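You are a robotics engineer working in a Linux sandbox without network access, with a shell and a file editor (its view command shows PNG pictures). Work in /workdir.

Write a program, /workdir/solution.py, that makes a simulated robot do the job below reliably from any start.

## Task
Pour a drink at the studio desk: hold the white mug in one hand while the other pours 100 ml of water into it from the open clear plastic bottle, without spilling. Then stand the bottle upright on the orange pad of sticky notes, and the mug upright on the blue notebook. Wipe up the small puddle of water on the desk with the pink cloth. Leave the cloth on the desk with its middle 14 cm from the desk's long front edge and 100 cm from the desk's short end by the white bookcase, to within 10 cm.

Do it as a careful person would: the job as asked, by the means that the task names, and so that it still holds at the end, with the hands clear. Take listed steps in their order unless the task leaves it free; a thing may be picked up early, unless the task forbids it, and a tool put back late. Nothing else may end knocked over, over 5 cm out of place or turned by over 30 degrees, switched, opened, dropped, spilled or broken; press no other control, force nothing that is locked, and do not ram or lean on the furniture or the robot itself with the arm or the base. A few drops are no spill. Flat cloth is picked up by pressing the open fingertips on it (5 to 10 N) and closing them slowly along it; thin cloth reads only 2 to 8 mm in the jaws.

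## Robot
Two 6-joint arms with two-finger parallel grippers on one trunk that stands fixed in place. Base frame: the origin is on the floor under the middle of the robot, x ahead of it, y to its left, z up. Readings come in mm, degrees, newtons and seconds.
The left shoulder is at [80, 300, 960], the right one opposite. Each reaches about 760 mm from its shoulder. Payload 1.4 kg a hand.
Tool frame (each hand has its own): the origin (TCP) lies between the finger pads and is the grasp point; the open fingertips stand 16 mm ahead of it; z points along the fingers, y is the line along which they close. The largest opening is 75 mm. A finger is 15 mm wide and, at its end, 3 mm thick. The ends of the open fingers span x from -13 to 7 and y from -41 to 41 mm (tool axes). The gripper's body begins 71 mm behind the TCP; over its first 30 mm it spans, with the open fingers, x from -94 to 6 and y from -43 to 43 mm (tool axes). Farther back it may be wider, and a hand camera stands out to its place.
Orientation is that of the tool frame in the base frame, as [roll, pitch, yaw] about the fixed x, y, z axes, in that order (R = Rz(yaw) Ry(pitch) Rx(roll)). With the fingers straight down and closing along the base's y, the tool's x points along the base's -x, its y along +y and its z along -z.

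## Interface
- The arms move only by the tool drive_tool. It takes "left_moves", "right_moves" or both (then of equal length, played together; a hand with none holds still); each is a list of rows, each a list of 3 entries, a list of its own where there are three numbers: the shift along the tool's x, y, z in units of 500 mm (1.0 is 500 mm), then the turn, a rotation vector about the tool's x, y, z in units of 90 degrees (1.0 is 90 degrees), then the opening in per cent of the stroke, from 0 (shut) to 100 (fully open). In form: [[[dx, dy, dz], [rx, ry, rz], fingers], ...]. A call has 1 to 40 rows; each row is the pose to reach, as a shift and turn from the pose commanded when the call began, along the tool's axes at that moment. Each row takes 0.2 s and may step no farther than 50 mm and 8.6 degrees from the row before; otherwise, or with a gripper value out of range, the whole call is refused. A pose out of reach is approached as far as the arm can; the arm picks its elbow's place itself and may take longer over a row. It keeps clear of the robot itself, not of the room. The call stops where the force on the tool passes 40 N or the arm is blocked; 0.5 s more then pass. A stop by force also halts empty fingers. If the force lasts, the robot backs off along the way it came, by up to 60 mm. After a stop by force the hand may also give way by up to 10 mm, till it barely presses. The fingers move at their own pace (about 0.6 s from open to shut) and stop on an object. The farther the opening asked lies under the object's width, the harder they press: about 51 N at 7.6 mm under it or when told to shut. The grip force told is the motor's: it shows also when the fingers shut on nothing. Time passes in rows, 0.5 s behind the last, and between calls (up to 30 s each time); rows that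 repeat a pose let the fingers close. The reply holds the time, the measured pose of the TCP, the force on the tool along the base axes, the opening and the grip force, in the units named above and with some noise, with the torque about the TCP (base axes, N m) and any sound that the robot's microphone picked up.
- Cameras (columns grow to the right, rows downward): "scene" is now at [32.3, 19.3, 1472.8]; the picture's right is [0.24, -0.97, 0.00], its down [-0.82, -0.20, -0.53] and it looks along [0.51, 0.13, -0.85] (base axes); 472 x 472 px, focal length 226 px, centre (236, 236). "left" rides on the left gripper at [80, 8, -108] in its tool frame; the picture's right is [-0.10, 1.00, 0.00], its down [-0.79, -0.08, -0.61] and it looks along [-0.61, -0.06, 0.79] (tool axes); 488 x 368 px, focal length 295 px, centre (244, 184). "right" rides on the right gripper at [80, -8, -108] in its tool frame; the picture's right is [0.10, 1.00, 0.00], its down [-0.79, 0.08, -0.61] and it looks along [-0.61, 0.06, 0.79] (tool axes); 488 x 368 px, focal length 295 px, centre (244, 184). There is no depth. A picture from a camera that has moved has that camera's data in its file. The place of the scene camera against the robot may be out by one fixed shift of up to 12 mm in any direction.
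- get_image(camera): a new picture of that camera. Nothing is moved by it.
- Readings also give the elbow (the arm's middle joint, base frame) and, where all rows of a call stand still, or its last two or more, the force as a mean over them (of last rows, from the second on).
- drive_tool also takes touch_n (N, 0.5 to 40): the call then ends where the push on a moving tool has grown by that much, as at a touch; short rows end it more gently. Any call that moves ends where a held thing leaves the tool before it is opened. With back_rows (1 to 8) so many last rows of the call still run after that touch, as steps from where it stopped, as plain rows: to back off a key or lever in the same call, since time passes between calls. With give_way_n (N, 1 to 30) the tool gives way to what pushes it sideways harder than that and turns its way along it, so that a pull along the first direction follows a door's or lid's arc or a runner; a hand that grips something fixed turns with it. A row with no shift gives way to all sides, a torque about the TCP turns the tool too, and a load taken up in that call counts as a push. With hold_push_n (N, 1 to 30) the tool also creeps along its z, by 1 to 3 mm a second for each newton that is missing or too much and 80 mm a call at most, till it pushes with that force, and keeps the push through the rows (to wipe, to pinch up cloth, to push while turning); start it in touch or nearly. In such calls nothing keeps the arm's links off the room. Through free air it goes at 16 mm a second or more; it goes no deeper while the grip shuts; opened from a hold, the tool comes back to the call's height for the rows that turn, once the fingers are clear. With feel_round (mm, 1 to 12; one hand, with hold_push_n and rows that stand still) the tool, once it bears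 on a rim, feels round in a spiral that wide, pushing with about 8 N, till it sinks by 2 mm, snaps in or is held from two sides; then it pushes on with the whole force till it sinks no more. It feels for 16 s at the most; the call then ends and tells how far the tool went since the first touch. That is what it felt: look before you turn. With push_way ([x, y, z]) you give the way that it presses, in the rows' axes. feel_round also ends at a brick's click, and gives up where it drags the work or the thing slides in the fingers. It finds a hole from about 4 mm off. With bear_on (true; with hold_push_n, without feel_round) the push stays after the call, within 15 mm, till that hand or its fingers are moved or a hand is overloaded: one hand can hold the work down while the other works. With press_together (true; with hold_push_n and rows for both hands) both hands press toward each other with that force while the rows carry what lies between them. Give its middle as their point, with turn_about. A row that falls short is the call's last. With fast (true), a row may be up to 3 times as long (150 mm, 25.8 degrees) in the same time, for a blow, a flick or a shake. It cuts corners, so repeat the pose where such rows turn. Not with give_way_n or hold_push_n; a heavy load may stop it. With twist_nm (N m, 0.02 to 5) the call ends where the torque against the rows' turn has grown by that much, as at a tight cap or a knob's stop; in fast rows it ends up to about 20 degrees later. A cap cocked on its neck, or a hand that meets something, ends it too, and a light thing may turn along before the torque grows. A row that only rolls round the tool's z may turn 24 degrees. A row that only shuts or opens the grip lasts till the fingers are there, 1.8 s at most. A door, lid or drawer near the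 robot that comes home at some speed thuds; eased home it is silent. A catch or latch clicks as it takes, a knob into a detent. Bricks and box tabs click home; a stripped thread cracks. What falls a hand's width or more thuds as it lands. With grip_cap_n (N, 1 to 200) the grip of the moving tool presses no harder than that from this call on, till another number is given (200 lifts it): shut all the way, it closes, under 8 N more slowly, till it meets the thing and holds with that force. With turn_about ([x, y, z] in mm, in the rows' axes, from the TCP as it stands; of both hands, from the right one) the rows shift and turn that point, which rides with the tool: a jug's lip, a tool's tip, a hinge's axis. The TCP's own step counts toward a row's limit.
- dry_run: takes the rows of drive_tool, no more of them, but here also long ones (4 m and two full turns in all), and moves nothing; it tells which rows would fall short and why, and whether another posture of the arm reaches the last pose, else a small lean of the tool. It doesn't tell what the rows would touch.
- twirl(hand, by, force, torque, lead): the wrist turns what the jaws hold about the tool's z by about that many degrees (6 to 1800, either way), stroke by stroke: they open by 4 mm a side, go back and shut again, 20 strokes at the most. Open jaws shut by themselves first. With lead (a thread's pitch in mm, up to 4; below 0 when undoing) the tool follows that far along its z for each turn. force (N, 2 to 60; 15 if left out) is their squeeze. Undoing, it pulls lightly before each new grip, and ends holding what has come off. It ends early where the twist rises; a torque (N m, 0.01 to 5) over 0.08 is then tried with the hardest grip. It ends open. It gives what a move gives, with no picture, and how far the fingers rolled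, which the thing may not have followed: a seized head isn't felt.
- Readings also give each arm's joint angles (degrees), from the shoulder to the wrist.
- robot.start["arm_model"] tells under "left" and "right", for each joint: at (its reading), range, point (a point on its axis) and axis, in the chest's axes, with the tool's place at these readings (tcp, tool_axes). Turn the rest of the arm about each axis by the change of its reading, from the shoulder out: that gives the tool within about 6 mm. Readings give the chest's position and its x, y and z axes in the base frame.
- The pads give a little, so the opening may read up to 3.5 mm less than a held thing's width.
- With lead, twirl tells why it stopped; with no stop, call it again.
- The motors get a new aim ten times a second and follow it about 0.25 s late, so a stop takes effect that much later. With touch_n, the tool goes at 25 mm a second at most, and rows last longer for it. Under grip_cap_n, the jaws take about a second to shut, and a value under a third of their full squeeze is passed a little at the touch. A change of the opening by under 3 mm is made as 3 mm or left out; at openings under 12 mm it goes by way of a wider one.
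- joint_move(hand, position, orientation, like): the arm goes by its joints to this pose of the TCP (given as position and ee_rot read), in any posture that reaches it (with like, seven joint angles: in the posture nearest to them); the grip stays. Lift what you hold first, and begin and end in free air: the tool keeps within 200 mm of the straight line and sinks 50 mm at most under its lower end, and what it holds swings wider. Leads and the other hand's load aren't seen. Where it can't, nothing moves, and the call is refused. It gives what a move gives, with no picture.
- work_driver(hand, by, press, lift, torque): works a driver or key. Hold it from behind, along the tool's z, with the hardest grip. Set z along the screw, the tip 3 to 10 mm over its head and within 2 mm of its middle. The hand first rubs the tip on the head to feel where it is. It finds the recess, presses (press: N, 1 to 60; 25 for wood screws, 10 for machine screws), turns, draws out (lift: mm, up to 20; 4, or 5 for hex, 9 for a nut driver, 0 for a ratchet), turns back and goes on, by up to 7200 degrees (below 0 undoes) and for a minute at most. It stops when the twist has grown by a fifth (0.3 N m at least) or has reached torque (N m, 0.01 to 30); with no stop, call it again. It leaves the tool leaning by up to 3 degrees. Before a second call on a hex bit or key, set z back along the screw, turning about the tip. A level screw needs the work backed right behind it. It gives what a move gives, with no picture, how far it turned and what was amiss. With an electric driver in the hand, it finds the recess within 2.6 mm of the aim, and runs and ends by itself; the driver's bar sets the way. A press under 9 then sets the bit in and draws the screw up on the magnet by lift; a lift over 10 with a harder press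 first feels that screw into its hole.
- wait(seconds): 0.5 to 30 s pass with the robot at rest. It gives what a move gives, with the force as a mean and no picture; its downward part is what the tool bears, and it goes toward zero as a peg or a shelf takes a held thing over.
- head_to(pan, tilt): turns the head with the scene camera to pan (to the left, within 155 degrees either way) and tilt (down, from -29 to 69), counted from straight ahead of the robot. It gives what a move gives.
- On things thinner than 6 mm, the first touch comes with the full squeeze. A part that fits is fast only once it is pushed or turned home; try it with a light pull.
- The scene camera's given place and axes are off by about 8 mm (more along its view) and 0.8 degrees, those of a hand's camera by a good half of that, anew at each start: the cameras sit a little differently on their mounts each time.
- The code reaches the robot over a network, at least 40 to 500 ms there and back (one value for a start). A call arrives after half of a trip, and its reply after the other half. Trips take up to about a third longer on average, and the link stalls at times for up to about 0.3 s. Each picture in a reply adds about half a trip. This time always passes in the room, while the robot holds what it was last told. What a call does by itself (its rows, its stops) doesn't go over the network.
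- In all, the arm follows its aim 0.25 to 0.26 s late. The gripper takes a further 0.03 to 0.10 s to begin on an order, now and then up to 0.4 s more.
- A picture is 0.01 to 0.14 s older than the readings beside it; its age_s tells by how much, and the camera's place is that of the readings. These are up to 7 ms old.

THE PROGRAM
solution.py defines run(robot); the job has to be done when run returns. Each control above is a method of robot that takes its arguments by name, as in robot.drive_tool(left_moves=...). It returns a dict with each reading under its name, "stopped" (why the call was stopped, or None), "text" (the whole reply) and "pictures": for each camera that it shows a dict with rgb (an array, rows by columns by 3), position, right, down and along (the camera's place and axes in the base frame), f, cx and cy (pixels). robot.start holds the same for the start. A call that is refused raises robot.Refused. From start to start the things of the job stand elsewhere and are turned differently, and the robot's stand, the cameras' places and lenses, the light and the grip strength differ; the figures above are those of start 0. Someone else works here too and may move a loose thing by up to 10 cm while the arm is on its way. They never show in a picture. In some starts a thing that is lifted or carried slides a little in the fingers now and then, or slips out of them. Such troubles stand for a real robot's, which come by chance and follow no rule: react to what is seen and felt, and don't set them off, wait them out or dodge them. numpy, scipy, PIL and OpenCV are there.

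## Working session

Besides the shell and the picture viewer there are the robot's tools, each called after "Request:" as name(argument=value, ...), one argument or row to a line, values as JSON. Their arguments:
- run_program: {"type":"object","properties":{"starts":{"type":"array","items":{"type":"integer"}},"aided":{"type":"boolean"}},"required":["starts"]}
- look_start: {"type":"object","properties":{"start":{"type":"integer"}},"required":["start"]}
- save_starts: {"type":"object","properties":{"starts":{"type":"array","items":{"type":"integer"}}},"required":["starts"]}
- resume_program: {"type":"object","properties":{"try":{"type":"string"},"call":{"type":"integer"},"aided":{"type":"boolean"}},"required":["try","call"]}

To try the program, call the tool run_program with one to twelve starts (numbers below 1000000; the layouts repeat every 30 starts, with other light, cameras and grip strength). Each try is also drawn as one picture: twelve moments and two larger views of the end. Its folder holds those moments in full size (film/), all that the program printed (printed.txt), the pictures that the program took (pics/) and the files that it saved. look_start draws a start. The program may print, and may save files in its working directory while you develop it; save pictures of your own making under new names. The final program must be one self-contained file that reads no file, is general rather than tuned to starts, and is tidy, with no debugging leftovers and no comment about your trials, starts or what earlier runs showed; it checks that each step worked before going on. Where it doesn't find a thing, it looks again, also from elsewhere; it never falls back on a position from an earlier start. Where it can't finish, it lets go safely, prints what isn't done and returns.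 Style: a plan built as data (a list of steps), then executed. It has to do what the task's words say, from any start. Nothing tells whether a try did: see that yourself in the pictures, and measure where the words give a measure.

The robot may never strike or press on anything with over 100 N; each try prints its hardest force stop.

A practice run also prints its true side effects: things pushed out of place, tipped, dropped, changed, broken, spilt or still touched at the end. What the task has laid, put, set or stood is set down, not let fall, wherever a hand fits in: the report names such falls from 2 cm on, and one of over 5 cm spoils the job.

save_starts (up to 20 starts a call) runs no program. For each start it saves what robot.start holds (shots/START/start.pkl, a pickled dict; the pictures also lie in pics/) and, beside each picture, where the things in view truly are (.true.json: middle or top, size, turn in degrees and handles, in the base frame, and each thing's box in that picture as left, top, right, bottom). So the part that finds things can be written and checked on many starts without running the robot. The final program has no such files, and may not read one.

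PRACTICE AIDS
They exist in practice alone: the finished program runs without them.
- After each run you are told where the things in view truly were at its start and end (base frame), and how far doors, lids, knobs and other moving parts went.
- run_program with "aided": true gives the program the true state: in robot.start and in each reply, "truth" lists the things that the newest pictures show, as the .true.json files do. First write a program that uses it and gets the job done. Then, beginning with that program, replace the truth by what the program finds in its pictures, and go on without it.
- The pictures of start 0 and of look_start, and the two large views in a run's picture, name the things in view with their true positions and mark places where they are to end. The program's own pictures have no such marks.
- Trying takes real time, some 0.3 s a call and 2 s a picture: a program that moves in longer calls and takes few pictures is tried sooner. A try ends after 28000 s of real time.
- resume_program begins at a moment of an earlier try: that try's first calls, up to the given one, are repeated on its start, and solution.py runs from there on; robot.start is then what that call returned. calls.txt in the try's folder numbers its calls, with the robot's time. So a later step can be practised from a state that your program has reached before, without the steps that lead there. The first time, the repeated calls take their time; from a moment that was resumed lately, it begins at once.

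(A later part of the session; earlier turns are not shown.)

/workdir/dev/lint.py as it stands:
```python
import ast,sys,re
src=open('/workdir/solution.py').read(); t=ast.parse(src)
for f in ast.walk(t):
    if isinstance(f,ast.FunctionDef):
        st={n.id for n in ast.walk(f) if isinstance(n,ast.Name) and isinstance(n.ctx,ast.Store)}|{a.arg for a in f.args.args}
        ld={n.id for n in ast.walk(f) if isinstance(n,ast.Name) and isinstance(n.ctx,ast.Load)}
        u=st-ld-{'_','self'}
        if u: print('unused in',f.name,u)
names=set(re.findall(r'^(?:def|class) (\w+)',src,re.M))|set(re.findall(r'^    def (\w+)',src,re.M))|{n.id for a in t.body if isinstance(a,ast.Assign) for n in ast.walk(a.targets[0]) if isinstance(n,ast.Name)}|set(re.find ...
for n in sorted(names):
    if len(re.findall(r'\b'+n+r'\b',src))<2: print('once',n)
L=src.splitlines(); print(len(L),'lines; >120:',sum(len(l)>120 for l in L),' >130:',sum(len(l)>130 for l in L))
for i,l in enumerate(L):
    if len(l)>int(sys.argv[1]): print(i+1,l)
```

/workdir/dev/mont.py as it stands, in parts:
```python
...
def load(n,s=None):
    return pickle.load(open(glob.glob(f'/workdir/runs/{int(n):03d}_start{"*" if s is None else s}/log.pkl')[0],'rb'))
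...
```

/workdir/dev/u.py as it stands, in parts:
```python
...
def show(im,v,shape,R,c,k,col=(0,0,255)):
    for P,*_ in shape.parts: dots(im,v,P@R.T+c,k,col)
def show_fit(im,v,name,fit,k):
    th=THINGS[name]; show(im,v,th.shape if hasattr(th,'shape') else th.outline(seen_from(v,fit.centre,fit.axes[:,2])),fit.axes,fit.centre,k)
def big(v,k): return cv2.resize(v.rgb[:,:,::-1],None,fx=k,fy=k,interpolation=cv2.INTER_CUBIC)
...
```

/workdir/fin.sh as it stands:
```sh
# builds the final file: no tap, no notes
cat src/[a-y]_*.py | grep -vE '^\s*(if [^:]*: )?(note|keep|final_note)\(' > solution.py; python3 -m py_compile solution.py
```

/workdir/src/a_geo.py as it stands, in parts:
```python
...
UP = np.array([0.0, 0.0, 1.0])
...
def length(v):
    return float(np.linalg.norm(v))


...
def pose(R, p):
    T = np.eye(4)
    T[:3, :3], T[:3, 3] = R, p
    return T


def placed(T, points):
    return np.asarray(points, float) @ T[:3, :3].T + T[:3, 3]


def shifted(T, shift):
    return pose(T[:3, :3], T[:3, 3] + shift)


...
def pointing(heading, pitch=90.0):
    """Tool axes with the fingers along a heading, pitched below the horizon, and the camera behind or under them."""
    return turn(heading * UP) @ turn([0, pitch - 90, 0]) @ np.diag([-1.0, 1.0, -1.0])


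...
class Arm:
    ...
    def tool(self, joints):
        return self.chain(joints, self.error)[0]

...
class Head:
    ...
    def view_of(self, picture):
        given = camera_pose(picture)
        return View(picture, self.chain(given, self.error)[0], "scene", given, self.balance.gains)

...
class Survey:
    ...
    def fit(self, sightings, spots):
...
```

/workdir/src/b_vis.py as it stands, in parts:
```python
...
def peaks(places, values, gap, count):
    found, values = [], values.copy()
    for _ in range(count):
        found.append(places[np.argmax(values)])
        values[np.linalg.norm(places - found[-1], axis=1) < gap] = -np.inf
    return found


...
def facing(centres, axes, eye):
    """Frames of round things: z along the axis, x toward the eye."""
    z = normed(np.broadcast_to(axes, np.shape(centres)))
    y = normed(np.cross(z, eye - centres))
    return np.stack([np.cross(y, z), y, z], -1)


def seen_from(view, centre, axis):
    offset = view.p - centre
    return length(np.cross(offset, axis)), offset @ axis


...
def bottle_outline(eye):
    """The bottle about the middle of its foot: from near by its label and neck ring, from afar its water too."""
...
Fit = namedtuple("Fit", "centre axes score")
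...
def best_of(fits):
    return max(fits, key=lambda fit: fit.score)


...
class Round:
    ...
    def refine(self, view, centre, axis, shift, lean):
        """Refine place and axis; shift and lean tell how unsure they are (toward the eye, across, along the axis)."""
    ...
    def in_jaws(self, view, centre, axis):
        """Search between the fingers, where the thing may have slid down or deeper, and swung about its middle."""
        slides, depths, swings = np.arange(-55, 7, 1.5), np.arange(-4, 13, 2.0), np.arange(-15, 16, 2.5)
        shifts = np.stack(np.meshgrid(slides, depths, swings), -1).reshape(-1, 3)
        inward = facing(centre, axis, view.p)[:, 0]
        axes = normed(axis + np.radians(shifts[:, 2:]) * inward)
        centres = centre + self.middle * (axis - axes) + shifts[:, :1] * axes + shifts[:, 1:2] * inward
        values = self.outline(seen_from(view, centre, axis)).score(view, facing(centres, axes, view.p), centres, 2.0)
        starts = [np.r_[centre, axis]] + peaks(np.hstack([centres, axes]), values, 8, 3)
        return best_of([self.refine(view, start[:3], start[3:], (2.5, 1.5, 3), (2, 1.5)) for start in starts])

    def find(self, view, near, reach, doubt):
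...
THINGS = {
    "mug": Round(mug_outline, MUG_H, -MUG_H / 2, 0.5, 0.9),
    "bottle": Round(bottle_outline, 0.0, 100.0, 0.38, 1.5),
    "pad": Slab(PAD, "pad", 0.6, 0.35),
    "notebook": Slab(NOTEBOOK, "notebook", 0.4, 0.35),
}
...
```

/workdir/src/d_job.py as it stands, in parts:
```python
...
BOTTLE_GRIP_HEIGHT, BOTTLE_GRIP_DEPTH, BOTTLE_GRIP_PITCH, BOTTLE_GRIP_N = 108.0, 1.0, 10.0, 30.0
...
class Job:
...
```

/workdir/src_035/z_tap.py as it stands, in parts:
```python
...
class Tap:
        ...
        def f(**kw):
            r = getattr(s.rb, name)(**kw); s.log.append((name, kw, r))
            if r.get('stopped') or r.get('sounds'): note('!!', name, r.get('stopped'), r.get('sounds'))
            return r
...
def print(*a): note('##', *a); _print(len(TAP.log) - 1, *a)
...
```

```bash
cd /workdir && grep -E 'held bottle|SEAT' runs/043_start1006/notes.txt | head -12; cat > dev/t1006.py <<'E'
exec(open('dev/u.py').read())
L=pickle.load(open('runs/043_start1006/log.pkl','rb'))
idx=[i for i,(n,kw,r) in enumerate(L) if n=='get_image' and kw['camera']=='right' and 50<i<195]
print(idx); print([(i,L[i-1][2].get('right_width')) for i in idx])
E
python3 dev/t1006.py; grep -n "def check_grip" -A24 src/d_job.py; cat dev/jaws.py | head -40
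```

```text
51 held bottle 0.43 [103.1  -0.4  23.2] 1.18 60.5 
54 held bottle 0.44 [103.5  -1.   22.5] 0.64 60.5 
54 SEAT [-2.5  1.3  1.4]
56 held bottle 0.35 [103.5  -0.7  22.6] 0.28 60.5 
56 SEAT [-2.5  1.3  1.4]
157 held bottle 0.41 [141.1   2.5  61.5] 12.46 59.6 
160 held bottle 0.33 [141.4   3.   60.6] 0.07 59.1 
186 held bottle 0.41 [105.2   1.4  24.3] 2.33 59.1 
189 held bottle 0.42 [104.8   1.5  25. ] 0.36 59.1 
189 SEAT [ 0.5 -1.  -1.7]
192 held bottle 0.42 [104.8   1.5  25.1] 0.42 59.1 
196 held bottle 0.47 [104.9   1.5  24.8] 0.31 59.1 
[51, 54, 56, 157, 160, 170, 174, 177, 180, 182, 184, 186, 189, 192]
[(51, 60.5), (54, 60.5), (56, 60.5), (157, None), (160, 59.1), (170, 74.8), (174, 74.8), (177, 74.8), (180, 74.8), (182, 74.8), (184, 74.8), (186, 59.1), (189, 59.1), (192, None)]
200:    def check_grip(self, name, view=None):
201-        """Make sure that a thing is in the hand and see how it sits there; a given view may show only part of it."""
202-        hand, thing = self.hand_for[name], THINGS[name]
203-        if not self.gripped(name):
204-            raise Trouble(f"the {name} is not in the hand")
205-        gain = 0.08 if view or name == "bottle" else 0.0
206-        view = view or hand.look()
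207-        tool = hand.arm.tool(view.reading)
208-        T = tool @ self.held[name]
209-        fit = thing.refine(view, T[:3, 3], T[:3, 2], (2.5, 1.5, 3) if name == "bottle" else 4, 2.5)
210-        if name == "bottle" or fit.score < 0.5:
211-            fit = best_of([fit, thing.in_jaws(view, T[:3, 3], T[:3, 2])])
212-        if name == "mug" and fit.score < 0.45:
213-            fit = best_of([fit, thing.close_by(view, T[:3, 3], T[:3, 2], 8, 22)])
214-        keep("sight", name=name, fit=tuple(fit), T=pose(view.R, view.p), camera=hand.name)
215-        seen = pose(upright(fit.axes[:, 2]).T @ upright(T[:3, 2]) @ T[:3, :3], fit.centre)
216-        note("held", name, fit.score, (np.linalg.inv(tool) @ seen)[:3, 3], apart(T, seen)[1], hand.width, off(name, T))
217-        if fit.score > max(thing.least - 0.08, thing.score(view, T[:3, 3], T[:3, 2]) + gain):
218-            self.held[name] = np.linalg.inv(tool) @ seen
219-
220-    def bear(self, name):
221-        poured = self.ml / 100 * (1 if name == "mug" else -1)
222-        self.hand_for[name].bear(WEIGHTS[name] + poured, placed(self.held[name], (50 - THINGS[name].origin) * UP))
223-
224-    def lift(self, name):
exec(open('/workdir/dev/u.py').read())
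import os
from multiprocessing import Pool
class R0:
    def __init__(s,st): s.start=st
def one(d):
    L=pickle.load(open(d+'/log.pkl','rb')); N=pickle.load(open(d+'/notes.pkl','rb')); txt=open(d+'/notes.txt').read().splitlines()
    job=Job(R0(L[0][2])); h=job.right
    sh=[np.array(l.split('[')[1].split(']')[0].split(),float) for l in txt if ' LEARN right' in l][-1]; h.mount=shifted(h.given_mount,-sh)
    out=[]; R=pointing(0,BOTTLE_GRIP_PITCH); held=np.linalg.inv(pose(R,BOTTLE_GRIP_HEIGHT*UP+R[:,2]))
    for l in txt:
        if ' held bottle' not in l: continue
        i=int(l.split()[0]); job.link.reply=[r for n,kw,r in L[:i] if 'right_width' in r][-1]
        v=h.view_of(L[i][2]['pictures']['right']); T=h.arm.tool(v.reading)@held
        f=THINGS['bottle'].in_jaws(v,T[:3,3],T[:3,2])
        neck=placed(np.linalg.inv(T),f.centre+BOTTLE_H*f.axes[:,2])-BOTTLE_H*UP
        out.append(f"{float(l.split()[3]):.2f}>{f.score:.2f}({neck[0]:.0f},{neck[2]:.0f};{h.width:.0f})")
    return d[-12:],out
if __name__=='__main__':
    ds=[os.path.dirname(d) for d in sorted(glob.glob('/workdir/runs/0*/notes.pkl')) if int(d.split('/')[-2][:3]) in eval(sys.argv[1])]
    with Pool(os.cpu_count()) as P:
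        for d,o in P.imap(one,ds): print(d,*o)
```

```bash
cd /workdir && cat > dev/t1006.py <<'E'
exec(open('dev/u.py').read())
class R0:
    def __init__(s,st): s.start=st
d='runs/043_start1006'
L=pickle.load(open(d+'/log.pkl','rb')); txt=open(d+'/notes.txt').read().splitlines()
job=Job(R0(L[0][2])); h=job.right
sh=[np.array(l.split('[')[1].split(']')[0].split(),float) for l in txt if ' LEARN right' in l][-1]; h.mount=shifted(h.given_mount,-sh)
R=pointing(0,BOTTLE_GRIP_PITCH); held=np.linalg.inv(pose(R,BOTTLE_GRIP_HEIGHT*UP+R[:,2]))
t=[]
for i in (54,56,157,160):
    job.link.reply=[r for n,kw,r in L[:i] if 'right_width' in r][-1]
    v=h.view_of(L[i][2]['pictures']['right']); T=h.arm.tool(v.reading)@held
    a=THINGS['bottle'].refine(v,T[:3,3],T[:3,2],(2.5,1.5,3),2.5); f=THINGS['bottle'].in_jaws(v,T[:3,3],T[:3,2])
    print(i,a.score,f.score)
    v.rgb=np.clip(v.rgb*1.6,0,255).astype(np.uint8)
    im=big(v,1.3); show(im,v,bottle_outline(seen_from(v,a.centre,a.axes[:,2])),a.axes,a.centre,1.3,(0,255,0)); show_fit(im,v,'bottle',f,1.3); t.append(im)
cv2.imwrite('m.png',np.vstack([np.hstack(t[:2]),np.hstack(t[2:])]))
E
python3 dev/t1006.py
```

```text
54 0.44506514072418213 0.44592273235321045
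56 0.35594412684440613 0.35182860493659973
157 0.3747071325778961 0.404397189617157
160 0.4737364947795868 0.4745756685733795
```

View /workdir/m.png

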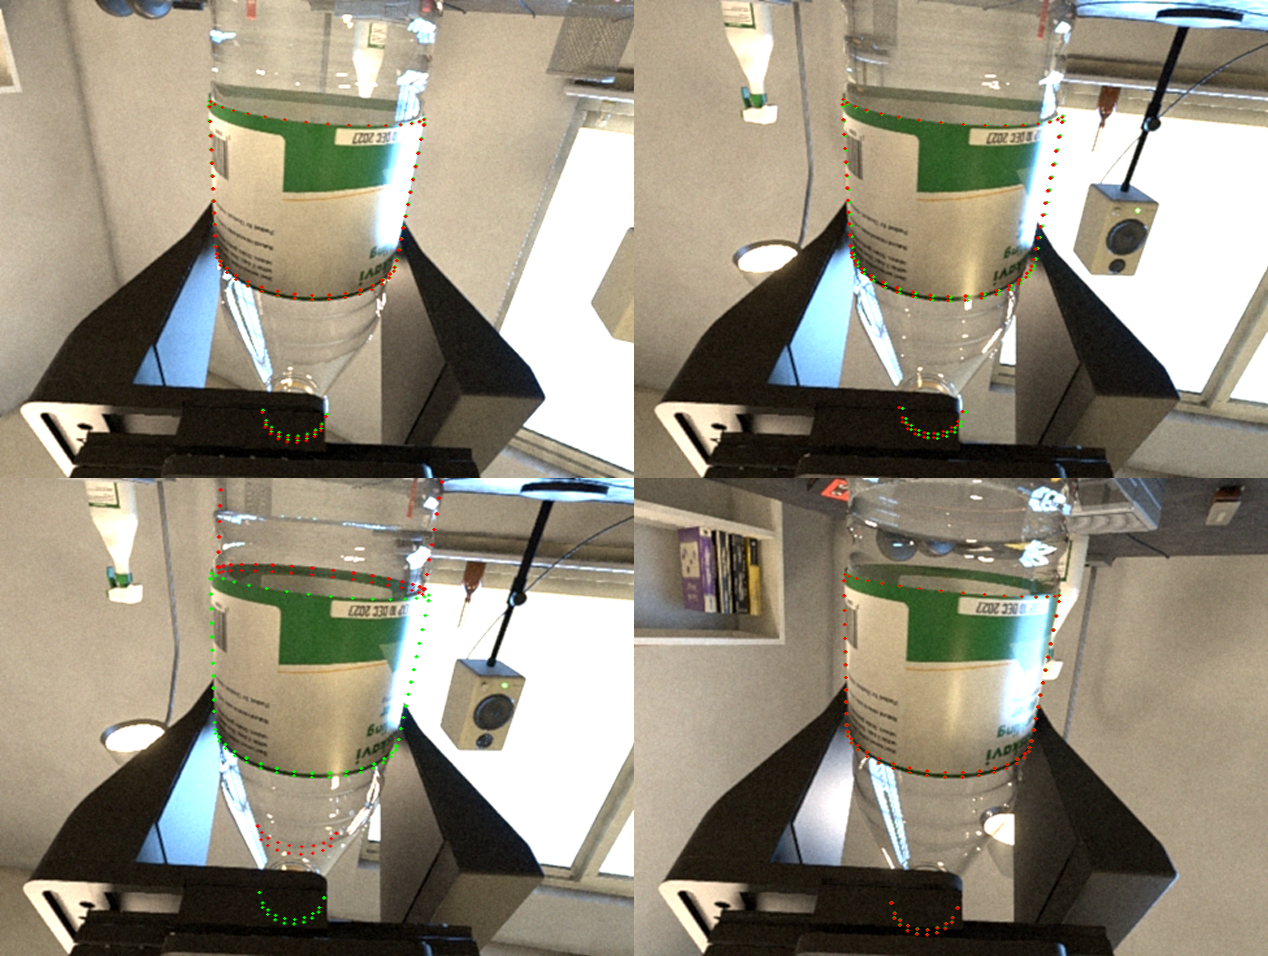

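```bash
cd /workdir; cat > dev/jaws2.py <<'E'
exec(open('/workdir/dev/u.py').read())
import os
from multiprocessing import Pool
cv2.setNumThreads(1)
class R0:
    def __init__(s,st): s.start=st
def one(d):
    L=pickle.load(open(d+'/log.pkl','rb')); txt=open(d+'/notes.txt').read().splitlines()
    sh=[np.array(l.split('[')[1].split(']')[0].split(),float) for l in txt if ' LEARN right' in l]
    if not sh: return []
    job=Job(R0(L[0][2])); h=job.right; h.mount=shifted(h.given_mount,-sh[-1])
    out=[]; R=pointing(0,BOTTLE_GRIP_PITCH); held=np.linalg.inv(pose(R,BOTTLE_GRIP_HEIGHT*UP+R[:,2]))
    B=THINGS['bottle']
    for l in txt:
        if ' held bottle' not in l: continue
        i=int(l.split()[0]); job.link.reply=[r for n,kw,r in L[:i] if 'right_width' in r][-1]
        v=h.view_of(L[i][2]['pictures']['right']); T=h.arm.tool(v.reading)@held
        a=B.refine(v,T[:3,3],T[:3,2],(2.5,1.5,3),2.5); f=B.in_jaws(v,T[:3,3],T[:3,2])
        mid=lambda f: placed(np.linalg.inv(T),f.centre+100*f.axes[:,2])-100*UP
        far=[B.refine(v,T[:3,3]+s*T[:3,2]+k*facing(T[:3,3],T[:3,2],v.p)[:,0],T[:3,2],(4,1.5,5),(5,1.5)) for s in(-25,-35,-45) for k in (-10,0)]
        far=best_of([x for x in far if length(mid(x)-mid(a))>15] or [Fit(a.centre,a.axes,0)])
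        out.append((d[14:],i,h.width,a.score,f.score,mid(a),mid(f),far.score,mid(far),l))
    return out
if __name__=='__main__':
    ds=[os.path.dirname(d) for d in sorted(glob.glob('/workdir/runs/0*/notes.pkl')) if int(d.split('/')[-2][:3]) in (16,17,22,24,25,26,34,43)]
    with Pool(2) as P: rows=sum(P.map(one,ds),[])
    pickle.dump(rows,open('jaws2.pkl','wb')); print(len(ds),len(rows))
    for r in rows:
        if length(r[6])>9 or r[4]>r[3]+.04: print(r[0],r[1],'w',r[2],'near %.2f best %.2f'%r[3:5],r[5],r[6])
    ok=[r for r in rows if length(r[5])<9 and r[2]>58]
    print('near scores',np.percentile([r[3] for r in ok],[0,5,50]).round(2).tolist(),'far-near',np.round(sorted(r[7]-r[3] for r in ok)[::-1][:10],2).tolist())
E
time OMP_NUM_THREADS=1 OPENBLAS_NUM_THREADS=1 python3 dev/jaws2.py
```

```text
40 190
017_start4 171 w 58.4 near 0.32 best 0.57 [ 1.6  0.6 -0. ] [-5.9  0.2 -2.9]
017_start6 53 w 60.2 near 0.25 best 0.44 [-1.3  1.7  0.6] [5.3 0.2 1.5]
025_start142 168 w 58.9 near 0.13 best 0.58 [ 1.5  1.9 -1.2] [ 4.4  0.7 -3.4]
025_start146 73 w 54.0 near 0.09 best 0.49 [ 0.3 -2.1  2.2] [  5.6   0.2 -38.2]
025_start146 76 w 54.0 near 0.14 best 0.50 [-2.3 -2.5  1.5] [  7.5   0.3 -38.7]
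025_start146 89 w 54.0 near 0.12 best 0.53 [-2.3 -2.8  0.2] [  5.8   0.5 -38.7]
025_start146 101 w 53.6 near 0.12 best 0.54 [-1.7 -2.8  0.3] [  4.5   0.8 -38.5]
025_start146 114 w 53.2 near 0.08 best 0.32 [2.1 0.6 1.3] [ 10.   -0.6 -32.2]
025_start146 232 w 52.4 near 0.14 best 0.28 [3.5 0.5 0.1] [  2.    1.4 -34.1]
043_start1006 157 w 59.6 near 0.37 best 0.40 [2.2 0.9 0.8] [ 13.5   1.5 -44.6]
043_start1095 51 w 60.3 near 0.34 best 0.51 [1.8 0.8 4.2] [4.5 1.5 1. ]
043_start1095 53 w 60.3 near 0.33 best 0.50 [2.  0.8 4.4] [4.3 1.4 0.8]
043_start1116 81 w 60.0 near 0.14 best 0.49 [2.4 0.6 2.8] [ 2.2 -0.1 -2.7]
043_start1116 84 w 60.0 near 0.15 best 0.50 [2.6 0.3 1.6] [ 2.2 -0.  -2.7]
043_start1116 86 w 60.0 near 0.10 best 0.48 [ 1.6 -0.3  2.6] [ 1.6  0.2 -3.5]
043_start1116 198 w 60.0 near 0.13 best 0.48 [ 2.5 -0.6  2.4] [ 1.7  0.3 -3.4]
043_start1116 200 w 60.0 near 0.13 best 0.50 [2.  0.6 2.6] [ 2.3 -0.1 -2.7]
near scores [0.1, 0.34, 0.5] far-near [0.22, 0.18, 0.18, 0.16, 0.14, 0.13, 0.06, 0.0, -0.0, -0.04]
real	1m58.091s
user	3m40.755s
sys	0m5.075s
```

```bash
cd /workdir && python3 - <<'E'
def sub(f,a,b):
    s=open(f).read(); assert s.count(a)==1,(f,a,s.count(a)); open(f,'w').write(s.replace(a,b))
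sub('src/b_vis.py','''        """Search between the fingers, where the thing may have slid down or deeper, and swung about its middle."""
''','''        """Search between the fingers, where the thing may have slid down or deeper, and swung about its middle.

        The farther it would have slid, the better its outline has to fit.
        """
        def price(centres, axes):
            return np.linalg.norm(centres - centre + self.middle * (axes - axis), axis=-1) / 300

''')
sub('src/b_vis.py','''peaks(np.hstack([centres, axes]), values, 8, 3)
        return best_of([self.refine(view, start[:3], start[3:], (2.5, 1.5, 3), (2, 1.5)) for start in starts])
''','''peaks(np.hstack([centres, axes]), values - price(centres, axes), 8, 3)
        fits = [self.refine(view, start[:3], start[3:], (2.5, 1.5, 3), (2, 1.5)) for start in starts]
        return max(fits, key=lambda fit: fit.score - price(fit.centre, fit.axes[:, 2]))
''')
E
cp jaws2.pkl jaws2_old.pkl; OMP_NUM_THREADS=1 OPENBLAS_NUM_THREADS=1 python3 dev/jaws2.py; python3 - <<'E'
import pickle,numpy as np
a,b=pickle.load(open('jaws2_old.pkl','rb')),pickle.load(open('jaws2.pkl','rb'))
print([(x[0],x[1],round(x[4],2),round(y[4],2)) for x,y in zip(a,b) if abs(x[4]-y[4])>.02 or np.linalg.norm(x[6]-y[6])>3])
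E
```

```text
40 190
017_start4 171 w 58.4 near 0.32 best 0.57 [ 1.6  0.6 -0. ] [-5.9  0.2 -2.9]
017_start6 53 w 60.2 near 0.25 best 0.44 [-1.3  1.7  0.6] [5.3 0.2 1.5]
025_start142 168 w 58.9 near 0.13 best 0.58 [ 1.5  1.9 -1.2] [ 4.4  0.7 -3.4]
025_start146 73 w 54.0 near 0.09 best 0.49 [ 0.3 -2.1  2.2] [  5.6   0.2 -38.2]
025_start146 76 w 54.0 near 0.14 best 0.42 [-2.3 -2.5  1.5] [  7.6   0.3 -37.5]
025_start146 89 w 54.0 near 0.12 best 0.53 [-2.3 -2.8  0.2] [  5.8   0.5 -38.7]
025_start146 101 w 53.6 near 0.12 best 0.38 [-1.7 -2.8  0.3] [ 11.4  -1.7 -33.5]
025_start146 114 w 53.2 near 0.08 best 0.32 [2.1 0.6 1.3] [ 10.   -0.6 -32.2]
025_start146 232 w 52.4 near 0.14 best 0.25 [3.5 0.5 0.1] [ 12.9   0.6 -26.1]
043_start1095 51 w 60.3 near 0.34 best 0.51 [1.8 0.8 4.2] [4.5 1.5 1. ]
043_start1095 53 w 60.3 near 0.33 best 0.50 [2.  0.8 4.4] [4.3 1.4 0.8]
043_start1116 81 w 60.0 near 0.14 best 0.49 [2.4 0.6 2.8] [ 2.2 -0.1 -2.7]
043_start1116 84 w 60.0 near 0.15 best 0.50 [2.6 0.3 1.6] [ 2.2 -0.  -2.7]
043_start1116 86 w 60.0 near 0.10 best 0.48 [ 1.6 -0.3  2.6] [ 1.6  0.2 -3.5]
043_start1116 198 w 60.0 near 0.13 best 0.48 [ 2.5 -0.6  2.4] [ 1.7  0.3 -3.4]
043_start1116 200 w 60.0 near 0.13 best 0.50 [2.  0.6 2.6] [ 2.3 -0.1 -2.7]
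near scores [0.1, 0.34, 0.5] far-near [0.22, 0.18, 0.18, 0.16, 0.14, 0.13, 0.06, 0.0, -0.0, -0.04]
[('025_start146', 76, 0.5, 0.42), ('025_start146', 101, 0.54, 0.38), ('025_start146', 232, 0.28, 0.25), ('043_start1006', 157, 0.4, 0.37)]
```

```bash
cd /workdir && python3 - <<'E'
def sub(f,a,b):
    s=open(f).read(); assert s.count(a)==1,(f,a,s.count(a)); open(f,'w').write(s.replace(a,b))
sub('src/b_vis.py','''        def price(centres, axes):
            return np.linalg.norm(centres - centre + self.middle * (axes - axis), axis=-1) / 300

''','')
sub('src/b_vis.py','values - price(centres, axes), 8, 3)','values, 8, 3)')
sub('src/b_vis.py','''        return max(fits, key=lambda fit: fit.score - price(fit.centre, fit.axes[:, 2]))
''','''        middle = centre + self.middle * axis
        return max(fits, key=lambda fit: fit.score - length(fit.centre + self.middle * fit.axes[:, 2] - middle) / 300)
''')
E
OMP_NUM_THREADS=1 OPENBLAS_NUM_THREADS=1 python3 dev/jaws2.py >/dev/null; python3 - <<'E'
import pickle,numpy as np
a,b=pickle.load(open('jaws2_old.pkl','rb')),pickle.load(open('jaws2.pkl','rb'))
print([(x[0],x[1],round(x[4],2),round(y[4],2),y[6].round().tolist()) for x,y in zip(a,b) if abs(x[4]-y[4])>.02 or np.linalg.norm(x[6]-y[6])>3])
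E
sh fin.sh; python3 dev/lint.py 120; grep -nE 'note\(|keep\(|off\(|TAP' solution.py; diff dev/final_035.py solution.py | grep '^>' ; cp solution.py dev/final_044.py
```

```text
[('043_start1006', 157, 0.4, 0.37, [2.0, 1.0, 1.0])]
1630 lines; >120: 0  >130: 0
> MUG_COLOUR = np.array([1.01, 1.0, 0.87])
>         self.balance = WhiteBalance()
>         return View(picture, self.chain(given, self.error)[0], "scene", given, self.balance.gains)
>     "pad": paint(0.24, 0.33, 0.17),
>     "cloth": paint(0.24, -0.1, 0.15),
> class WhiteBalance:
>     """The gains that take out a camera's colour cast, learnt from its first looks at the white mug."""
> 
>     def __init__(self):
>         self.whites = []
> 
>     @property
>     def gains(self):
>         return MUG_COLOUR / np.median(self.whites[:3] or [MUG_COLOUR], 0)
> 
>     def learn(self, view, rim):
>         core = np.vstack([around(MUG_R - 9, z)[0] for z in (-5, 10 - MUG_H)])
>         pixels = view.rgb[view.hull(rim + core) * view.open > 0]
>         if len(pixels) > 50:
>             colour = np.median(pixels, 0) + 1
>             self.whites.append(colour / colour[1])
> 
> 
>     def __init__(self, picture, T, camera, reading, gains=1.0):
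>         self.rgb, self.gains = np.asarray(picture["rgb"]), np.float32(gains)
>             self.cache[blur] = np.log(self.gains * smooth + 12).transpose(2, 0, 1)
>         """Search between the fingers, where the thing may have slid down or deeper, and swung about its middle.
> 
>         The farther it would have slid, the better its outline has to fit.
>         """
>         fits = [self.refine(view, start[:3], start[3:], (2.5, 1.5, 3), (2, 1.5)) for start in starts]
>         middle = centre + self.middle * axis
>         return max(fits, key=lambda fit: fit.score - length(fit.centre + self.middle * fit.axes[:, 2] - middle) / 300)
>     """The points of the largest broad pink patch, taken to lie on the desk."""
>     pink = (view.feature("cloth", 1.0) * view.open > 0.25).astype(np.uint8)
>     broad = cv2.morphologyEx(cv2.morphologyEx(pink, cv2.MORPH_CLOSE, np.ones((3, 3))), cv2.MORPH_OPEN, np.ones((7, 7)))
>     _, labels, stats, _ = cv2.connectedComponentsWithStats(broad)
>         self.arm, self.balance = Arm(link.reply, name), WhiteBalance()
>         view = View(picture, self.arm.tool(joints) @ self.mount, self.name, joints, self.balance.gains)
>         self.balances = {"left": self.left.balance, "right": self.right.balance, "scene": self.head.balance}
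>             self.balances[view.camera].learn(view, fit.centre)
```

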